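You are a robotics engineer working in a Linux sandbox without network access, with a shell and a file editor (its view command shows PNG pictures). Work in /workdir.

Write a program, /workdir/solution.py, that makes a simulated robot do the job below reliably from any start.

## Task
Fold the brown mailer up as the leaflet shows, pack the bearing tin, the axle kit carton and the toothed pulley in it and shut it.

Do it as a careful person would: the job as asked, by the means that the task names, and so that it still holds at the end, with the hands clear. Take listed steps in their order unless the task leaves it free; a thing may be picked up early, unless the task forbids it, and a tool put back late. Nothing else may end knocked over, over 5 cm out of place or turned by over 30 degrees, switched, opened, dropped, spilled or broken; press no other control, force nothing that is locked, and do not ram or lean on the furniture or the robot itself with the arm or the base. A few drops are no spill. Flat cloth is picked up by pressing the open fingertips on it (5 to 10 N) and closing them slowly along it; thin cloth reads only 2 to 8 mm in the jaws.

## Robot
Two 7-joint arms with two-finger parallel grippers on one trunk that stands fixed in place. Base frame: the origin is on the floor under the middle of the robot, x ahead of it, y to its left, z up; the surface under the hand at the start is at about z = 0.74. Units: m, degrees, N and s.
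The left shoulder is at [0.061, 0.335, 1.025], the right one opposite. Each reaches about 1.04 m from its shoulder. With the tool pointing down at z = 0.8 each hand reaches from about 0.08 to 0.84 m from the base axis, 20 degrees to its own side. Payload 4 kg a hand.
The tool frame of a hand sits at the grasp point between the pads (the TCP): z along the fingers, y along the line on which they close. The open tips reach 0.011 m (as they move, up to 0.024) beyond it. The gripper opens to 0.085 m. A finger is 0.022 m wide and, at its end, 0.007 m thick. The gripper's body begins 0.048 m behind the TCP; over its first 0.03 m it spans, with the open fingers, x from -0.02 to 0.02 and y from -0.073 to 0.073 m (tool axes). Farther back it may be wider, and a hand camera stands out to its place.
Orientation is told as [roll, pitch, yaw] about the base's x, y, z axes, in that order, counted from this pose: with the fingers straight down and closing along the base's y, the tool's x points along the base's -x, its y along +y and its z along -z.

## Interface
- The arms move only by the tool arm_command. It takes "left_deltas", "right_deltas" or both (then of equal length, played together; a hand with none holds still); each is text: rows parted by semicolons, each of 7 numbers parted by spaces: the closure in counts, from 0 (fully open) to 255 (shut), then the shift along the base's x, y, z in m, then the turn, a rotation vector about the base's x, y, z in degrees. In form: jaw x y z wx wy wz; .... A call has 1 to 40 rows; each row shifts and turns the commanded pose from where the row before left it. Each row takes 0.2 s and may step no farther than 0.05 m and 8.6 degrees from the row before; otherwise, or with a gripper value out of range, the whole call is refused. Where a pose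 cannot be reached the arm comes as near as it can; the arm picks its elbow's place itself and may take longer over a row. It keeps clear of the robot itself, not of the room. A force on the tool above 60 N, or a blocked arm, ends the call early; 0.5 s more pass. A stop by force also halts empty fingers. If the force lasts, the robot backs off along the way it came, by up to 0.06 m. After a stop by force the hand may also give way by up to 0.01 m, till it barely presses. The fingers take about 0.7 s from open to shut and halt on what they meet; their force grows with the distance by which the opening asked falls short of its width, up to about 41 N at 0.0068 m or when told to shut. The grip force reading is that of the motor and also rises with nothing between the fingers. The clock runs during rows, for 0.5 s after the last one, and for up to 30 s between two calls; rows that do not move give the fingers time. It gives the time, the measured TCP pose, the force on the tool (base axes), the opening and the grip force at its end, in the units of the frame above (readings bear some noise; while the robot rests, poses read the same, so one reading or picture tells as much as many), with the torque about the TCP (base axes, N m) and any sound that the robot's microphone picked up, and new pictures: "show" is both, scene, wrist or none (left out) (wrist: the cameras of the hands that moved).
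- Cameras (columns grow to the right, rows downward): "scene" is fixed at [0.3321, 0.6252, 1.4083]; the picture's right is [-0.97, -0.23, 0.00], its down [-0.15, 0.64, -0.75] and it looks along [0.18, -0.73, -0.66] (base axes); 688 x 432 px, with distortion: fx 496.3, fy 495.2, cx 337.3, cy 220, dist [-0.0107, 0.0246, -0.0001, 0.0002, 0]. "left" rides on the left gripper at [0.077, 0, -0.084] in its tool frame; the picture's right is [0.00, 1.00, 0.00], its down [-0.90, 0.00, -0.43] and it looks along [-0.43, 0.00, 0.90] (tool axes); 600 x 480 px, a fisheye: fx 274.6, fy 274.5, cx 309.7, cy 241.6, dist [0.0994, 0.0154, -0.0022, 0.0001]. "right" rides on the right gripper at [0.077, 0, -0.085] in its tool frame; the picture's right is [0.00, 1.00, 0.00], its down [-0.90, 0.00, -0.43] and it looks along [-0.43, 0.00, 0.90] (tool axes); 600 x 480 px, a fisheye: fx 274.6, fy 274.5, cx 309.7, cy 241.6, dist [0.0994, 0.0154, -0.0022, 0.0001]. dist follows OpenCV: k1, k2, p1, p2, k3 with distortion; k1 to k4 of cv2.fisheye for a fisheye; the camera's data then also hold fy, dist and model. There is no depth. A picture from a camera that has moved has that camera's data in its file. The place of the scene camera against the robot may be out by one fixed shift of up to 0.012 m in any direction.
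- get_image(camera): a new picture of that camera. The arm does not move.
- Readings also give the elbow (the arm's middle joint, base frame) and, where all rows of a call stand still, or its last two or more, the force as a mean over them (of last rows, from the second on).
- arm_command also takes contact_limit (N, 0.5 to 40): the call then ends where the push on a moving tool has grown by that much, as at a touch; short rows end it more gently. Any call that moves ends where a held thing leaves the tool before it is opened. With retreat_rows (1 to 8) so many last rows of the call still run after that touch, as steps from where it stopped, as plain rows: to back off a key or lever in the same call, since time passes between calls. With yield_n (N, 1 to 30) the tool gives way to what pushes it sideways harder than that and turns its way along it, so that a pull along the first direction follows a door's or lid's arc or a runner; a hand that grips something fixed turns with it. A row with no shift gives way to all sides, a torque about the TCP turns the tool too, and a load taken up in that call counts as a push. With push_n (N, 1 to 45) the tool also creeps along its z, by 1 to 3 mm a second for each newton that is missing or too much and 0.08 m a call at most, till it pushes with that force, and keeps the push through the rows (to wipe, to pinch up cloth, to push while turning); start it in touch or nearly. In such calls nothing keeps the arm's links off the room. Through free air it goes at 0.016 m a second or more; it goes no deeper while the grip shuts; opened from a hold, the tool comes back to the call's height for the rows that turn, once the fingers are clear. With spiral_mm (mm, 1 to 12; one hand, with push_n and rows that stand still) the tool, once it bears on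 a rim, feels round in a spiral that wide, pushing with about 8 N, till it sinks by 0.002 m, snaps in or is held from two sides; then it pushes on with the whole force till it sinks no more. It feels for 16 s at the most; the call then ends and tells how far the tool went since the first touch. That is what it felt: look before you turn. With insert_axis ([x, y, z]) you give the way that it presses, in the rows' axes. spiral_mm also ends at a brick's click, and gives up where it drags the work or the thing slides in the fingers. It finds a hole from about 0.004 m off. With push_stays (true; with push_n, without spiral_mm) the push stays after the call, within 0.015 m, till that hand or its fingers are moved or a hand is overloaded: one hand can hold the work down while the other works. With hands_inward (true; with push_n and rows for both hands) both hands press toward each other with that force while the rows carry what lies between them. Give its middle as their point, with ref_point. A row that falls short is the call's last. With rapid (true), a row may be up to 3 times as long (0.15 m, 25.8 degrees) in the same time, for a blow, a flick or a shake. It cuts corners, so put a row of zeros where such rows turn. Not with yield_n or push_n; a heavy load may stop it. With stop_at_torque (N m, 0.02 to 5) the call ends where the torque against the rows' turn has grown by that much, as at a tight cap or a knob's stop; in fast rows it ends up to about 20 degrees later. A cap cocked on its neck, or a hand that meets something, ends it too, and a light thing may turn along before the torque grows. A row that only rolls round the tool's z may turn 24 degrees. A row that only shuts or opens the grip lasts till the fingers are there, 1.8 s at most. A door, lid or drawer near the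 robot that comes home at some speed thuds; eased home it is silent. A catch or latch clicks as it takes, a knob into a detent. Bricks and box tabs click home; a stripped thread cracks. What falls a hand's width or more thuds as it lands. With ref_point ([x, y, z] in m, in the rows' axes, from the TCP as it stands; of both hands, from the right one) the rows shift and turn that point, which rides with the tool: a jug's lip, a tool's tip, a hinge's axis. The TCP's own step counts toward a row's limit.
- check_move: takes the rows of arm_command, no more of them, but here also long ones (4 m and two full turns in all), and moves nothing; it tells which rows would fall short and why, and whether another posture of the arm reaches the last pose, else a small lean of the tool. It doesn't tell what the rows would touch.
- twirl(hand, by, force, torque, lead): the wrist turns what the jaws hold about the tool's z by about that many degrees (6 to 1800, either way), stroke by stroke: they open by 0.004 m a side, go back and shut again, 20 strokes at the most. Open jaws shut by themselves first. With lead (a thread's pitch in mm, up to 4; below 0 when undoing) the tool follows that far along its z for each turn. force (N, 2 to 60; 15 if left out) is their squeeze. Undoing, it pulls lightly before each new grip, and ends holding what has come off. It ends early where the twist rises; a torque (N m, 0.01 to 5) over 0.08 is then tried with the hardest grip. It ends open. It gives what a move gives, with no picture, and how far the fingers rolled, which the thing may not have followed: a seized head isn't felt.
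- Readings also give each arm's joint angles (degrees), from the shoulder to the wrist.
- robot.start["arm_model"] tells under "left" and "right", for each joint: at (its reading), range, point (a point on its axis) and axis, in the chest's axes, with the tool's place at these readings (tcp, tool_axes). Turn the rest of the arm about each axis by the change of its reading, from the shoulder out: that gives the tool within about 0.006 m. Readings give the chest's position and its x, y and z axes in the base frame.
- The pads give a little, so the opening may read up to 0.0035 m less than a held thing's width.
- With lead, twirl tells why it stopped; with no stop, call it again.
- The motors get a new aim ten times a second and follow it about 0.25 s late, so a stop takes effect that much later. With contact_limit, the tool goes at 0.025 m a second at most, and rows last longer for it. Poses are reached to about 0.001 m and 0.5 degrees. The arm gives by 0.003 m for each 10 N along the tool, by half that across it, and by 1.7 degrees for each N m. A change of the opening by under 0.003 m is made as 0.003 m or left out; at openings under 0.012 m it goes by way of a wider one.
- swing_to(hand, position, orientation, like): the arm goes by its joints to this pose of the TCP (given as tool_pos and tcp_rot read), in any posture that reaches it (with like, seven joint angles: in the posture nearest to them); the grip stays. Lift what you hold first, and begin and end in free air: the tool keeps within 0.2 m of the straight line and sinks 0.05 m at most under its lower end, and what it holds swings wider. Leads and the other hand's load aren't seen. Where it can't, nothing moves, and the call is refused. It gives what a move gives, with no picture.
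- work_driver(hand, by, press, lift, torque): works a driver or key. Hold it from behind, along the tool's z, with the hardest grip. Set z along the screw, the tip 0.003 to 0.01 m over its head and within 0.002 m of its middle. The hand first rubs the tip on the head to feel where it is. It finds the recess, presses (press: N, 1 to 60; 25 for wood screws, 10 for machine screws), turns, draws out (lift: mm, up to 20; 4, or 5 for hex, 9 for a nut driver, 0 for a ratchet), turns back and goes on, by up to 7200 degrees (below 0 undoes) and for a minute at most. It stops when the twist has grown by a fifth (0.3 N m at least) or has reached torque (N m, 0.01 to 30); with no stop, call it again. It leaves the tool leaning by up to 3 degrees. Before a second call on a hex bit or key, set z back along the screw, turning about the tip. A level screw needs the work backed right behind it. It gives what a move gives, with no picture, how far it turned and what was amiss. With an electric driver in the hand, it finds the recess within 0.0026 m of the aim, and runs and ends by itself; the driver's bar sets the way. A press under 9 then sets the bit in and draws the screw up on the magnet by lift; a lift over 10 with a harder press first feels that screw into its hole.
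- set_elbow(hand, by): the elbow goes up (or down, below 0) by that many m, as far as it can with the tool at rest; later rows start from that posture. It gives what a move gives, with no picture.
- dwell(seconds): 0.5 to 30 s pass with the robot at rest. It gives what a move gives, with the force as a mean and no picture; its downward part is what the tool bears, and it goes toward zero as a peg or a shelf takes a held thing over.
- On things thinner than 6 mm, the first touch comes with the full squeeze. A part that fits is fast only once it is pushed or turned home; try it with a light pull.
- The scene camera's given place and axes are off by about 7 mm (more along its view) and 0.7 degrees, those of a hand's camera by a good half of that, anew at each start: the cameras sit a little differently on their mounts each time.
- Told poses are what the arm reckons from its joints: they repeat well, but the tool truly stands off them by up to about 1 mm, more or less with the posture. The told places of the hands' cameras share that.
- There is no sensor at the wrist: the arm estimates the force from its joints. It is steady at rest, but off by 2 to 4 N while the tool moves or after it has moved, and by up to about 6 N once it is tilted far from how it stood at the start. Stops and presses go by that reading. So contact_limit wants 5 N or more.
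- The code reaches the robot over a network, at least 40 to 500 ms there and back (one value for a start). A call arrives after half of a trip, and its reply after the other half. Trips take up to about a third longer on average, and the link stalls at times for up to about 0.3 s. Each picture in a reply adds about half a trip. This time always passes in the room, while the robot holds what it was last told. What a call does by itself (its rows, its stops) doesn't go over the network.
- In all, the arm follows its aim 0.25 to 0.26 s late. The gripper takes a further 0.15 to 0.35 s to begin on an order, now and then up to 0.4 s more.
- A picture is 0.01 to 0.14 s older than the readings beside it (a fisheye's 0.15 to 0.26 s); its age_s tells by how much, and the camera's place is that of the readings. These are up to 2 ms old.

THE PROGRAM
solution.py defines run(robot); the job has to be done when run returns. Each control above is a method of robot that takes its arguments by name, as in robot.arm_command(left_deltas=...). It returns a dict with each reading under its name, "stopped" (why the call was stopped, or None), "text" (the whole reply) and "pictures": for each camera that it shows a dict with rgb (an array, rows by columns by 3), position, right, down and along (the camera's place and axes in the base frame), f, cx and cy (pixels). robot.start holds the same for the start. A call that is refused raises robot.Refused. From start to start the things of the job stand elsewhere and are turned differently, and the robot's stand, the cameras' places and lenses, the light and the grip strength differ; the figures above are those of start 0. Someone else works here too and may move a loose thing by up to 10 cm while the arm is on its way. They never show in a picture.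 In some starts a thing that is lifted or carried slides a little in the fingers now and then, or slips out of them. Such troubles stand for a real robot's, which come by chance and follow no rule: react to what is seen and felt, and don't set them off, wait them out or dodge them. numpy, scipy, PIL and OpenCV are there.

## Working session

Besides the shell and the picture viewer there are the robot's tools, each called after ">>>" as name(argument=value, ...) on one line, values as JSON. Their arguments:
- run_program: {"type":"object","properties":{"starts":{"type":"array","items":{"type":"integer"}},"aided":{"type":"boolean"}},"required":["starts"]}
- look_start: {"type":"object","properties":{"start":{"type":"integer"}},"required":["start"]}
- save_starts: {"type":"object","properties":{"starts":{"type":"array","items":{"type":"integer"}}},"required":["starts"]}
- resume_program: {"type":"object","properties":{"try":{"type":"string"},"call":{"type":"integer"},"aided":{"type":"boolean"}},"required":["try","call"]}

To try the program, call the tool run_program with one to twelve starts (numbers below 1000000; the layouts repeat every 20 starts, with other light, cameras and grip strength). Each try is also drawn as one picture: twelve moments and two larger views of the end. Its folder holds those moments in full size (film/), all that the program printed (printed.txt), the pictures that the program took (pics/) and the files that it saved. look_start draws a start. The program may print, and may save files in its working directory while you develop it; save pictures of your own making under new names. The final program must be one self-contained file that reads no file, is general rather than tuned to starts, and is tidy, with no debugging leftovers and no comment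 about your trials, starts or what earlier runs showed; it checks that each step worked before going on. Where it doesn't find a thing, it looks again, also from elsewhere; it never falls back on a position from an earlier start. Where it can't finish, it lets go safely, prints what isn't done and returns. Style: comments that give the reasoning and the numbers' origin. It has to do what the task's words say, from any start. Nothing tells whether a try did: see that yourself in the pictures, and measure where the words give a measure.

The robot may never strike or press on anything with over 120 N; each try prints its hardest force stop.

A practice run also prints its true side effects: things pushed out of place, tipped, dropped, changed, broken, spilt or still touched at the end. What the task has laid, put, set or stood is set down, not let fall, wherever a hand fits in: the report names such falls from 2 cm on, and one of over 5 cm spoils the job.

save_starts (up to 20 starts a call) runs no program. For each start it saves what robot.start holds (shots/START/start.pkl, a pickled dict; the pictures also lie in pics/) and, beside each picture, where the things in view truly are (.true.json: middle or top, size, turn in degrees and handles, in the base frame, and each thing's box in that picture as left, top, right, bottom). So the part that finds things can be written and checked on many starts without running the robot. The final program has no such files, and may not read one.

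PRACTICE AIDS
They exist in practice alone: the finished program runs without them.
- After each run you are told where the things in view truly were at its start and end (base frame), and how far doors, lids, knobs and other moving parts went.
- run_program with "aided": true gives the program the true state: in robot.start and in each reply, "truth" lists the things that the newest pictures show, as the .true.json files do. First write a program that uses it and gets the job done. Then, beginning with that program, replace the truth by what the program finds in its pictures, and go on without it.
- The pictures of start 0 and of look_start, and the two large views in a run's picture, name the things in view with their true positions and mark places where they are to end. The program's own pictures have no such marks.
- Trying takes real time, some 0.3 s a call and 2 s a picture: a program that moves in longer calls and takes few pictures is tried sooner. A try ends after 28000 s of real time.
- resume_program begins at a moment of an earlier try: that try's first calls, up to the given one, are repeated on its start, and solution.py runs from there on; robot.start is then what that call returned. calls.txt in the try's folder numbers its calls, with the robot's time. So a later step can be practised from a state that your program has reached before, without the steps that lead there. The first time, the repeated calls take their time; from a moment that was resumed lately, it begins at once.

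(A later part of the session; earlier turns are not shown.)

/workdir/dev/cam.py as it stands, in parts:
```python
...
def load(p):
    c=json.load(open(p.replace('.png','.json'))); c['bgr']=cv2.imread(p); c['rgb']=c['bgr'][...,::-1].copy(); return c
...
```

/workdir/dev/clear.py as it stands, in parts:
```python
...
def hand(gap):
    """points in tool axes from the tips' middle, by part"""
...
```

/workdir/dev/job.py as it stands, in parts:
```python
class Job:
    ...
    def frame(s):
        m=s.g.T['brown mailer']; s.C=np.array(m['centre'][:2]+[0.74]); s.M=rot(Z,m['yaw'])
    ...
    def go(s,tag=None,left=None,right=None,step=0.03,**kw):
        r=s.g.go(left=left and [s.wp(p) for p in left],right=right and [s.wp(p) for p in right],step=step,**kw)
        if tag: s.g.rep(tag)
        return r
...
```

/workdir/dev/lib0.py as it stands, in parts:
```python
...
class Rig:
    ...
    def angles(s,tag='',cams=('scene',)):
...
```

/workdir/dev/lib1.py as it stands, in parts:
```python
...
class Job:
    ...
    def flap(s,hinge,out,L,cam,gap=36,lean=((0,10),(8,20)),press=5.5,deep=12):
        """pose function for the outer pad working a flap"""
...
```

```bash
mkdir -p /workdir/src && cd /workdir/src && cat > p1_shape.py <<'E'
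"""Fold the brown mailer as its leaflet shows, pack three things in it and shut it.

Lengths are in mm and angles in degrees. The mailer's own frame has its origin under the middle of
the base panel: u runs toward the right side wall, v toward the lid and w up. A side and the hand
that works on it are both called k (+1 right, -1 left); an end is e (+1 back, -1 front).
"""
import itertools
import re
from collections import namedtuple

import cv2
import numpy as np
from scipy.optimize import least_squares
from scipy.spatial.transform import Rotation

U, V, W = np.eye(3)
RIGHT, LEFT, BACK, FRONT = 1, -1, 1, -1
SIDE = {RIGHT: 'right', LEFT: 'left'}
END = {BACK: 'back', FRONT: 'front'}
TABLE = 740.0  # height of the table top, from the task


class Trouble(Exception):
    """A step did not come out as it should."""


def sin(a):
    return np.sin(np.radians(a))


def cos(a):
    return np.cos(np.radians(a))


def tan(a):
    return np.tan(np.radians(a))


def norm(a):
    return float(np.linalg.norm(a))


def unit(a):
    return np.asarray(a, float) / norm(a)


def wrap(a, turn=360):
    return (a + turn / 2) % turn - turn / 2


def rot(axis, angle):
    x, y, z = unit(axis)
    K = np.array([[0, -z, y], [z, 0, -x], [-y, x, 0]])
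    return np.eye(3) + sin(angle) * K + (1 - cos(angle)) * K @ K


class Frame(namedtuple('Frame', 'x y yaw')):
    """The place of something that lies on the table."""

    @property
    def R(self):
        return rot(W, self.yaw)

    @property
    def origin(self):
        return np.array([self.x, self.y, TABLE])

    def to_base(self, points):
        return np.asarray(points, float) @ self.R.T + self.origin

    def to_local(self, points):
        return (np.asarray(points, float) - self.origin) @ self.R

    def toward(self, other, part):
        return Frame(self.x + part * (other.x - self.x), self.y + part * (other.y - self.y),
                     self.yaw + part * wrap(other.yaw - self.yaw))

    def apart(self, other, radius=200):
        """About how far a point that far from the origin moves between the two places."""
        turn = abs(np.radians(wrap(other.yaw - self.yaw)))
        return np.hypot(other.x - self.x, other.y - self.y) + radius * turn


# ---------------------------------------------------------------- the mailer

CARD = 3.0  # thickness; the creases lie in the middle of it
BACK_CREASE, LID_CREASE, TUCK_CREASE = 56.5, 125.6, 235.1  # v on the flat blank
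WING_CREASE, EAR_CREASE, OUTER_CREASE, INNER_CREASE = 77.0, 85.0, 88.3, 164.0  # u

Panel = namedtuple('Panel', 'parent hinge outward outline')


def wall(e):
    return END[e] + ' wall'


def ear(k, e):
    return '%s %s ear' % (SIDE[k], END[e])


def wing(k):
    return SIDE[k] + ' lid wing'


def side_panels(k):
    return [SIDE[k] + name for name in (' outer wall', ' wall top', ' inner wall')]


def cut_blank():
    """The blank as convex panels, measured on pictures of it lying flat."""
    def band(u, v0, v1):
        return [(-u, v0), (u, v0), (u, v1), (-u, v1)]

    panels = {'base': Panel(None, None, None, band(OUTER_CREASE, -BACK_CREASE, BACK_CREASE))}
    for e in END:
        panels[wall(e)] = Panel('base', (0, e * BACK_CREASE), e * V,
                                band(EAR_CREASE, e * BACK_CREASE, e * LID_CREASE))
    panels['lid'] = Panel(wall(BACK), (0, LID_CREASE), V, band(WING_CREASE, LID_CREASE, TUCK_CREASE))
    half = [(72.5, TUCK_CREASE)] + [(52.5 + 20 * cos(a), 277.5 + 20 * sin(a)) for a in (0, 30, 60, 90)]
    panels['tuck flap'] = Panel('lid', (0, TUCK_CREASE), V, half + [(-u, v) for u, v in half[::-1]])
    for k in SIDE:
        def add(name, parent, outline):
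            panels[name] = Panel(parent, (k * outline[0][0], 0), k * U, [(k * u, v) for u, v in outline])

        def mirrored(half):
            return half + [(u, -v) for u, v in half[::-1]]

        for e in END:
            outline = [(EAR_CREASE, 59.5), (133, 59.5), (136, 63), (136, 107), (111, 121.5), (EAR_CREASE, 122.5)]
            add(ear(k, e), wall(e), [(u, e * v) for u, v in outline])
        outer, top, inner = side_panels(k)
        add(outer, 'base', mirrored([(OUTER_CREASE, 57.5), (157.3, 57.5)]))
        add(top, outer, mirrored([(157.3, 53.5), (INNER_CREASE, 53.5)]))
        add(inner, top, mirrored([(INNER_CREASE, 53.5), (230, 50.5)]))
        add(wing(k), 'lid', [(WING_CREASE, 127), (95, 133), (112, 148), (137, 177), (137, 209), (WING_CREASE, 230)])
    return panels


PANELS = cut_blank()


def placing(name, angles):
    """(R, t) that takes a panel from its place in the flat blank to its place at these creases."""
    panel = PANELS[name]
    if panel.parent is None:
        return np.eye(3), np.zeros(3)
    parent_R, parent_t = placing(panel.parent, angles)
    hinge = np.array([*panel.hinge, CARD / 2])
    R = rot(np.cross(panel.outward, W), angles.get(name, 0))
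    return parent_R @ R, parent_R @ (hinge - R @ hinge) + parent_t


def outer_face(name, angles, u, v, off=0):
    """The point (u, v) of a panel's outer face, stood off from it, and the face's normal."""
    R, t = placing(name, angles)
    return R @ np.array([u, v, -off]) + t, -R @ W


class Mailer:
    """What is known of the mailer: where it lies and how far each crease is bent."""

    def __init__(self):
        self.frame = None
        self.angles = dict.fromkeys(PANELS, 0.0)


class Item:
    """A thing to pack. Its frame's x runs along its length; it is gripped across its width."""

    def __init__(self, name, length, width, is_round):
        self.name, self.length, self.width, self.is_round = name, length, width, is_round
        self.height = 16
        self.frame = None

    @property
    def radius(self):
        return self.width / 2 if self.is_round else np.hypot(self.length, self.width) / 2
E
cat > p2_arms.py <<'E'


# ---------------------------------------------------------------- the arms

OPEN = 85.0
WRIST = 310.0  # from the TCP back to the wrist, from the arm's model
SHOULDER = {k: np.array([61.0, -k * 335.0, 1025.0]) for k in SIDE}
STRAIGHT_DOWN = np.diag([-1.0, 1.0, -1.0])  # the tool's axes at roll = pitch = yaw = 0


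def reach(gap):
    """How far the fingertips stand beyond the TCP: 11 open, 24 shut, on the arc of a 57 mm link."""
    return np.sqrt(57.2 ** 2 - (gap / 2 - 4.9) ** 2) - 32.1 - 0.9 * (1 - gap / OPEN)


def axes(up, camera):
    """Tool axes with the wrist toward `up` and the camera as nearly as may be toward `camera`."""
    z = -unit(up)
    x = unit(camera - z * (z @ camera))
    return np.stack([x, np.cross(z, x), z], 1)


def heading_of(k, R):
    """The hand's roll from 'camera toward the robot', counted the way the wrist is free to go.

    The last joint has about 45 degrees of room to the other side, hence the range -45 to 315.
    """
    x, z = R[:, 0], R[:, 2]
    x = x - x[2] * (z - W) / (z[2] - 1)  # the camera's side once the lean is taken out
    return (np.degrees(np.arctan2(k * x[1], -x[0])) + 45) % 360 - 45


def upright(k, heading):
    return rot(W, -k * heading) @ STRAIGHT_DOWN


class Pose(namedtuple('Pose', 'tip R gap step', defaults=(OPEN, 40.0))):
    """The point between the fingertips, the tool's axes, the opening, and the mm per row to get there."""

    @property
    def tcp(self):
        return self.tip - self.R[:, 2] * reach(self.gap)

    def shifted(self, by):
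        return self._replace(tip=self.tip + by)

    def raised_to(self, height):
        return self.shifted(W * max(0.0, height - self.tip[2]))

    def drawn_back(self, by):
        return self.shifted(-by * self.R[:, 2])

    def slow(self, step):
        return self._replace(step=step)

    def with_gap(self, gap):
        """The hand stays where it is and only the fingers move."""
        return self._replace(tip=self.tcp + self.R[:, 2] * reach(gap), gap=gap)

    def in_base(self, frame):
        return self._replace(tip=frame.to_base(self.tip), R=frame.R @ self.R)

    def in_frame(self, frame):
        return self._replace(tip=frame.to_local(self.tip), R=frame.R.T @ self.R)


def stretch(k, pose):
    """Distance from the shoulder to the wrist; the elbow's range allows 245 to 735."""
    return norm(pose.tcp - WRIST * pose.R[:, 2] - SHOULDER[k])


class Arms:
    """Turns poses in the base frame into rows, and keeps track of what each hand was last told."""

    def __init__(self, robot):
        self.robot = robot
        self.reading = robot.start
        self.told = {k: self.measured(k) for k in SIDE}
        self.heard = ''

    def gap(self, k):
        return 1000 * self.reading[SIDE[k] + '_finger_gap']

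    def force(self, k):
        return np.array(self.reading[SIDE[k] + '_wrist_force'])

    def measured(self, k):
        gap = float(np.clip(self.gap(k), 0, OPEN))
        R = Rotation.from_euler('xyz', self.reading[SIDE[k] + '_tcp_rot'], degrees=True).as_matrix() @ STRAIGHT_DOWN
        return Pose(1000 * np.array(self.reading[SIDE[k] + '_tool_pos']) + R[:, 2] * reach(gap), R, gap)

    def settle(self, k):
        """Take the reading for what the hand was told: right in free air, and after any stop."""
        self.told[k] = self.measured(k).with_gap(self.told[k].gap)

    def rows(self, k, poses):
        """Cuts the way through these poses into steps that a row may take."""
        rows, last = [], self.told[k]
        for pose in poses:
            a, b = heading_of(k, last.R), heading_of(k, pose.R)
            legs = [pose]
            if abs(a - b) > 150:  # the shortest turn might lead through the wrist's stop
                legs.insert(0, pose._replace(tip=(last.tip + pose.tip) / 2, R=upright(k, (a + b) / 2)))
            for leg in legs:
                turn = Rotation.from_matrix(leg.R @ last.R.T).as_rotvec()
                n = int(max(1, np.ceil(norm(leg.tcp - last.tcp) / leg.step - 1e-6), np.ceil(np.degrees(norm(turn)) / 8)))
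                for part in np.arange(1, n + 1) / n:
                    R = Rotation.from_rotvec(turn * part).as_matrix() @ last.R
                    tcp = last.tcp + part * (leg.tcp - last.tcp)
                    rows.append(leg._replace(tip=tcp + R[:, 2] * reach(leg.gap), R=R))
                last = leg
        return rows

    def move(self, ways, **options):
        """Takes each hand through its poses. Returns True if a contact_limit ended the move."""
        plan = {k: self.rows(k, poses) for k, poses in ways.items()}
        length = max(map(len, plan.values()))
        for first in range(0, length, 40):
            deltas = {}
            for k, rows in plan.items():
                text = []
                for i in range(first, min(length, first + 40)):
                    pose, last = rows[min(i, len(rows) - 1)], self.told[k]
                    turn = np.degrees(Rotation.from_matrix(pose.R @ last.R.T).as_rotvec())
                    jaw = round(255 * (1 - pose.gap / (OPEN + 0.2)))
                    text.append('%d %.6f %.6f %.6f %.4f %.4f %.4f' % (jaw, *(pose.tcp - last.tcp) / 1000, *turn))
                    self.told[k] = pose
                deltas[SIDE[k] + '_deltas'] = ';'.join(text)
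            self.reading = self.robot.arm_command(**deltas, **options)
            self.heard += ' '.join(re.findall(r'heard:(.*)', self.reading['text']))
            why = self.reading['stopped'] or ('out of reach' if 'out of reach' in self.reading['text'] else None)
            if why:
                for k in plan:
                    self.settle(k)
                if 'left the tool' in why:
                    # Card that springs off a finger sets this off too; callers check the opening.
                    row = first + int(re.search(r'row (\d+)', why).group(1)) - 1
                    return self.move({k: rows[min(row, len(rows) - 1):] for k, rows in plan.items()}, **options)
                if 'contact_limit' in options and 'reach' not in why:
                    return True
                raise Trouble('a move ended early: ' + why)
        return False

    def wait(self, seconds):
        self.reading = self.robot.dwell(seconds=seconds)
E
cat > p4_moves.py <<'E'


# ---------------------------------------------------------------- where the hands go, in the mailer's frame

def on_face(point, normal, R, gap=0.0):
    """The fingertips (each 22 by 7 at its end) just touch a face at that point."""
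    return Pose(point + normal * (11 * abs(R[:, 0] @ normal) + (7 + gap / 2) * abs(R[:, 1] @ normal)), R, gap)


def pressing(u, v, up, camera, gap=0.0, w=CARD):
    return on_face(np.array([u, v, w], float), W, axes(up, camera), gap)


def viewing(k):
    """Beside the mailer, clear of the upright lid, with the camera looking in and down on all of it."""
    return Pose(np.array([k * 200.0, -10, 150]), axes(W + k * U, -k * U))


def flap_hold(k):
    """Two fingertips 92 apart on the flat side flap, far enough out for a wing to swing past."""
    return pressing(k * 205, 0, W + 0.55 * k * U, -k * U, OPEN)


def base_hold(k):
    """Inside the box, with the hand's slim side and no camera toward the other hand."""
    return pressing(k * 30, -4, W + 0.3 * k * U - 0.04 * V, k * U)


def pad_edge_at(point, lean, outward, camera, gap, finger):
    """The end of the outer (+1) or inner (-1) pad at a point, the wrist leaning outward."""
    inward = W * sin(lean) - outward * cos(lean)
    return Pose(point + finger * inward * gap / 2, axes(outward * sin(lean) + W * cos(lean), camera), gap)


def lifting(hinge, outward, length, camera, angle):
    """A pad carries the free edge of a flap up to that angle.

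    Nothing gets under card that lies flat, so at first the pad presses on the cut edge (5.5 mm of
    give in the arm make about 10 N) and lifts it by friction. Once there is room the fingertip
    slides 12 mm under the flap and simply pushes it.
    """
    lean = np.interp(angle, [0, 10], [8, 20])
    along, below = outward * cos(angle) + W * sin(angle), outward * sin(angle) - W * cos(angle)
    point = np.array([*hinge, CARD / 2]) + below * CARD / 2
    if angle < 70:
        point += along * (length - np.interp(angle, [20, 45], [5.5, 0]))
        point -= (outward * sin(lean) + W * cos(lean)) * np.interp(angle, [30, 70], [0, 12])
    else:
        point += along * (length - 12)
    return pad_edge_at(point, lean, outward, camera, 36.0, 1)


def ear_grip(e, wall_angle, ear_angle=None, gap=0.0, off=0.0):
    """The right hand holds the right ear of an end wall by its faces.

    The ear is flattened as the wall rises, and bent back a little past 110 degrees, where the hand
    would otherwise come down on the side flap.
    """
    if ear_angle is None:
        ear_angle = np.interp(wall_angle, [0, 88, 110, 146], [80, 0, -5, -25])
    R, t = placing(ear(RIGHT, e), {wall(e): wall_angle, ear(RIGHT, e): ear_angle})
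    slant, v = (26, 96) if e == BACK else (16, 101)
    return Pose(R @ np.array([104, e * v, CARD / 2 + off]) + t, R @ axes(U * cos(slant) + e * V * sin(slant), e * V), gap)


def ear_push(k, e, wall_angle, ear_angle, off=0.0):
    """The shut fingers on the outside of an ear, 30 mm above the wall's crease.

    At the back the hand starts low, to pass under the lid's wing, and ends leaning away from the lid.
    """
    point, normal = outer_face(ear(k, e), {wall(e): wall_angle, ear(k, e): ear_angle},
                               k * (EAR_CREASE + np.interp(ear_angle, [45, 90], [41, 36])), e * (BACK_CREASE + 30), off)
    steps = [-10, 20, 45, 65, 90, 130, 170]
    out = np.interp(ear_angle, steps, [62, 62, 58, 48, 34, 15, 0] if e == BACK else [20, 20, 20, 20, 20, 12, 0])
    forward = np.interp(ear_angle, steps, [-14, -8, 5, 14, 20, 22, 22] if e == BACK else [0, 0, 0, 0, -2, -6, -8])
    return on_face(point, normal, axes(W + k * U * tan(out) - V * tan(forward) / cos(out), -V))


def wall_nudge(k, e, angles, wall_angle, off=0.0):
    """The shut fingers on the outside of the front wall's top, or of the tuck flap's for the back wall."""
    name, v, up = ('tuck flap', 287, W + 0.5 * k * U + 0.1 * V) if e == BACK else (wall(e), -116, W - 0.4 * V)
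    return on_face(*outer_face(name, {**angles, wall(e): wall_angle}, k * 40, v, off), axes(up, -V))


def side_fork(k, outer, bend):
    """The inner finger rolls the inner wall over while the outer one comes up behind the outer wall.

    `bend` is the sum of the two upper creases. A crease yields at about 14 degrees, and the one
    nearer the base bears the greater moment, so it takes nearly all of the first 100 degrees.
    """
    inner = np.interp(bend, [0, 26, 103], [0, 13, 13])
    names = side_panels(k)
    total = outer + bend
    point, _ = outer_face(names[2], dict(zip(names, (outer, bend - inner, inner))),
                          k * (INNER_CREASE + np.interp(total, [100, 180], [46, 38])), -6,
                          np.interp(total, [50, 100, 180], [9, 7, 1]))
    return pad_edge_at(point, np.interp(total, [40, 100, 140, 180], [62, 55, 42, 32]), k * U, -V, 57.0, -1)


def side_pinch(k, lean, w, gap=57.0, u=92):
    """The outer pad at the outside of the side wall, the inner one on the inner wall."""
    return pad_edge_at(np.array([k * u, -6.0, w]), lean, k * U, -V, gap, 1)


def wall_pinch(k, gap=0.0):
    """The fingers astride the front half of a finished side wall."""
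    return Pose(np.array([k * 85.0, -22, 48]), axes(W + 0.1 * k * U - 0.05 * V, -V), gap)


def wing_axes(k, angles):
    """The hand comes from the side, a little from above, its pads parallel to the lid."""
    return placing('lid', angles)[0] @ axes(k * U * cos(15) + V * sin(15), V)


def wing_push(k, angles, wing_angle, off=0.0, gap=60.0):
    """The front finger of the open hand on the outside of a wing; the other one is behind the lid."""
    point, normal = outer_face(wing(k), {**angles, wing(k): wing_angle}, k * (WING_CREASE + 48), LID_CREASE + 60, off)
    R = wing_axes(k, angles)
    y = R[:, 1] * np.sign(R[:, 1] @ placing('lid', angles)[0] @ W)
    corners = [-3.5 * y, 3.5 * y, 8.5 * y - 8 * R[:, 2]]  # the fingertip's section; its back is slanted
    stand_off = 11 * abs(R[:, 0] @ normal) + max(-corner @ normal for corner in corners)
    return Pose(point + normal * stand_off - y * (gap / 2 + 3.5), R, gap)


def lid_grip(k, angles, gap=0.0, u=55):
    """The fingers astride the lid and the wing folded flat on it."""
    R, t = placing('lid', angles)
    return Pose(R @ np.array([k * u, LID_CREASE + 70, CARD]) + t, wing_axes(k, angles), gap)


def tuck_push(k, angles, tuck_angle, distance, off=0.0):
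    """The shut fingers on the outside of the tuck flap, that far from its crease."""
    forward = np.interp(tuck_angle + angles['lid'], [60, 180], [0, 28])
    face = outer_face('tuck flap', {**angles, 'tuck flap': tuck_angle}, k * 15, TUCK_CREASE + distance, off)
    return on_face(*face, axes(W + 0.25 * k * U - V * tan(forward), -V))


def lid_press(k, angles, off=0.0):
    """The shut fingers on top of the lid, just behind the tuck flap."""
    return on_face(*outer_face('lid', angles, k * 10, TUCK_CREASE - 15, off), axes(W + 0.25 * k * U - 0.1 * V, -V))
E
cd ..; python3 -c "
import json,pickle
for i in range(20):
    t={x['name']:x for x in json.load(open(f'shots/{i}/pics/000_scene.true.json'))['things']}
    for c in ('left','right'): t.update({x['name']:x for x in json.load(open(f'shots/{i}/pics/000_{c}.true.json'))['things']})
    s=pickle.load(open(f'shots/{i}/start.pkl','rb'))
    f=lambda n:('%.2f,%.2f,%4d'%(*t[n]['centre'][:2],t[n]['yaw'])) if n in t else '-'
    print(i,t['brown mailer']['foot_top_z'][0] if 'brown mailer' in t else '',f('brown mailer'),'|',f('bearing tin'),'|',f('axle kit carton'),'|',f('toothed pulley'),'|',np.round(s['left_tool_pos'],2) if 0 else [round(v,2) for v in s['left_tool_pos']+s['right_tool_pos']],s['chest position'][2], [n for n in t if 'mailer' not in n and n not in ('bearing tin','axle kit carton','toothed pulley')])
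"
```

```text
0 0.74 0.50,-0.04,-119 | 0.43,0.24,-124 | 0.41,-0.40, -99 | 0.52,-0.38, -81 | [0.44, 0.12, 1.06, 0.46, -0.3, 1.05] 1.0248 []
1 0.74 0.43,0.01, -82 | 0.41,0.33, -68 | 0.38,-0.33, -92 | 0.45,-0.28,-103 | [0.53, 0.13, 0.98, 0.54, -0.29, 0.98] 1.0246 []
2 0.74 0.48,0.00,-150 | 0.41,0.34, -89 | 0.37,-0.31,  84 | 0.45,-0.32,-100 | [0.45, 0.11, 1.04, 0.47, -0.27, 1.02] 1.0249 []
3 0.74 0.49,0.09, -62 | 0.47,0.38, -74 | 0.47,-0.22, -49 | 0.57,-0.25,-108 | [0.43, 0.16, 1.08, 0.51, -0.18, 1.0] 1.0248 []
4 0.74 0.43,0.02,  -5 | 0.35,0.38, -66 | 0.32,-0.22, 109 | 0.41,-0.26,-117 | [0.51, 0.18, 1.02, 0.51, -0.2, 1.05] 1.0247 []
5 0.74 0.52,0.11,-156 | 0.46,0.40, -64 | 0.40,-0.25, 134 | 0.51,-0.19, -82 | [0.51, 0.32, 0.99, 0.52, -0.16, 1.02] 1.0246 []
6 0.74 0.51,-0.09,-119 | 0.47,0.26, -96 | 0.48,-0.39,  66 | 0.58,-0.37, -58 | [0.45, 0.1, 1.05, 0.54, -0.42, 1.02] 1.0246 []
7 0.74 0.45,0.14, -68 | 0.41,0.40, -59 | 0.36,-0.18,  -6 | 0.48,-0.21, -67 | [0.45, 0.3, 1.07, 0.45, -0.09, 1.08] 1.0246 []
8 0.74 0.40,-0.15, -42 | 0.33,0.24, -79 | 0.33,-0.44, -83 | 0.43,-0.40, -69 | [0.38, -0.02, 0.98, 0.42, -0.54, 0.99] 1.0247 []
9 0.74 0.45,-0.09, -58 | 0.45,0.20,-105 | 0.44,-0.36,  47 | 0.53,-0.40, -79 | [0.38, 0.01, 1.02, 0.51, -0.42, 1.0] 1.0246 []
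10 0.74 0.46,0.01, -86 | 0.41,0.36, -91 | 0.43,-0.30, -79 | 0.55,-0.26, -85 | [0.5, 0.21, 1.03, 0.48, -0.26, 1.0] 1.0248 []
11 0.74 0.41,-0.03,-112 | 0.33,0.24, -93 | 0.30,-0.38, -22 | 0.40,-0.37, -92 | [0.54, 0.03, 1.08, 0.47, -0.42, 1.07] 1.0247 []
12 0.74 0.49,0.15, -32 | 0.36,0.38, -64 | 0.39,-0.21, -81 | 0.48,-0.23,-102 | [0.57, 0.3, 0.98, 0.52, -0.14, 1.01] 1.025 []
13 0.74 0.52,-0.08, -69 | 0.51,0.25, -98 | 0.46,-0.35, 129 | 0.56,-0.36, -86 | [0.53, 0.13, 1.02, 0.44, -0.32, 1.07] 1.0247 []
14 0.74 0.43,0.10,-153 | 0.35,0.38, -79 | 0.30,-0.26, -63 | 0.42,-0.26,-111 | [0.47, 0.27, 1.01, 0.43, -0.16, 1.07] 1.0248 []
15 0.74 0.36,0.02,-122 | 0.35,0.29, -97 | 0.30,-0.28, 173 | 0.43,-0.32,-102 | [0.53, 0.12, 1.02, 0.56, -0.28, 0.98] 1.0247 []
16 0.74 0.49,0.00,-126 | 0.49,0.34, -76 | 0.49,-0.28,  93 | 0.57,-0.29, -72 | [0.52, 0.16, 1.01, 0.5, -0.21, 0.98] 1.0248 []
17 0.74 0.41,0.01, -75 | 0.37,0.31,-100 | 0.31,-0.27,-119 | 0.43,-0.32, -67 | [0.53, 0.14, 0.99, 0.56, -0.28, 0.98] 1.0247 []
18 0.74 0.45,-0.02,-107 | 0.41,0.30, -92 | 0.40,-0.32,-109 | 0.54,-0.29, -73 | [0.45, 0.08, 1.06, 0.45, -0.31, 1.06] 1.0249 []
19 0.74 0.47,-0.15,  42 | 0.45,0.20, -69 | 0.41,-0.41,-150 | 0.52,-0.42,-103 | [0.38, 0.02, 1.0, 0.46, -0.44, 1.05] 1.0249 []
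```

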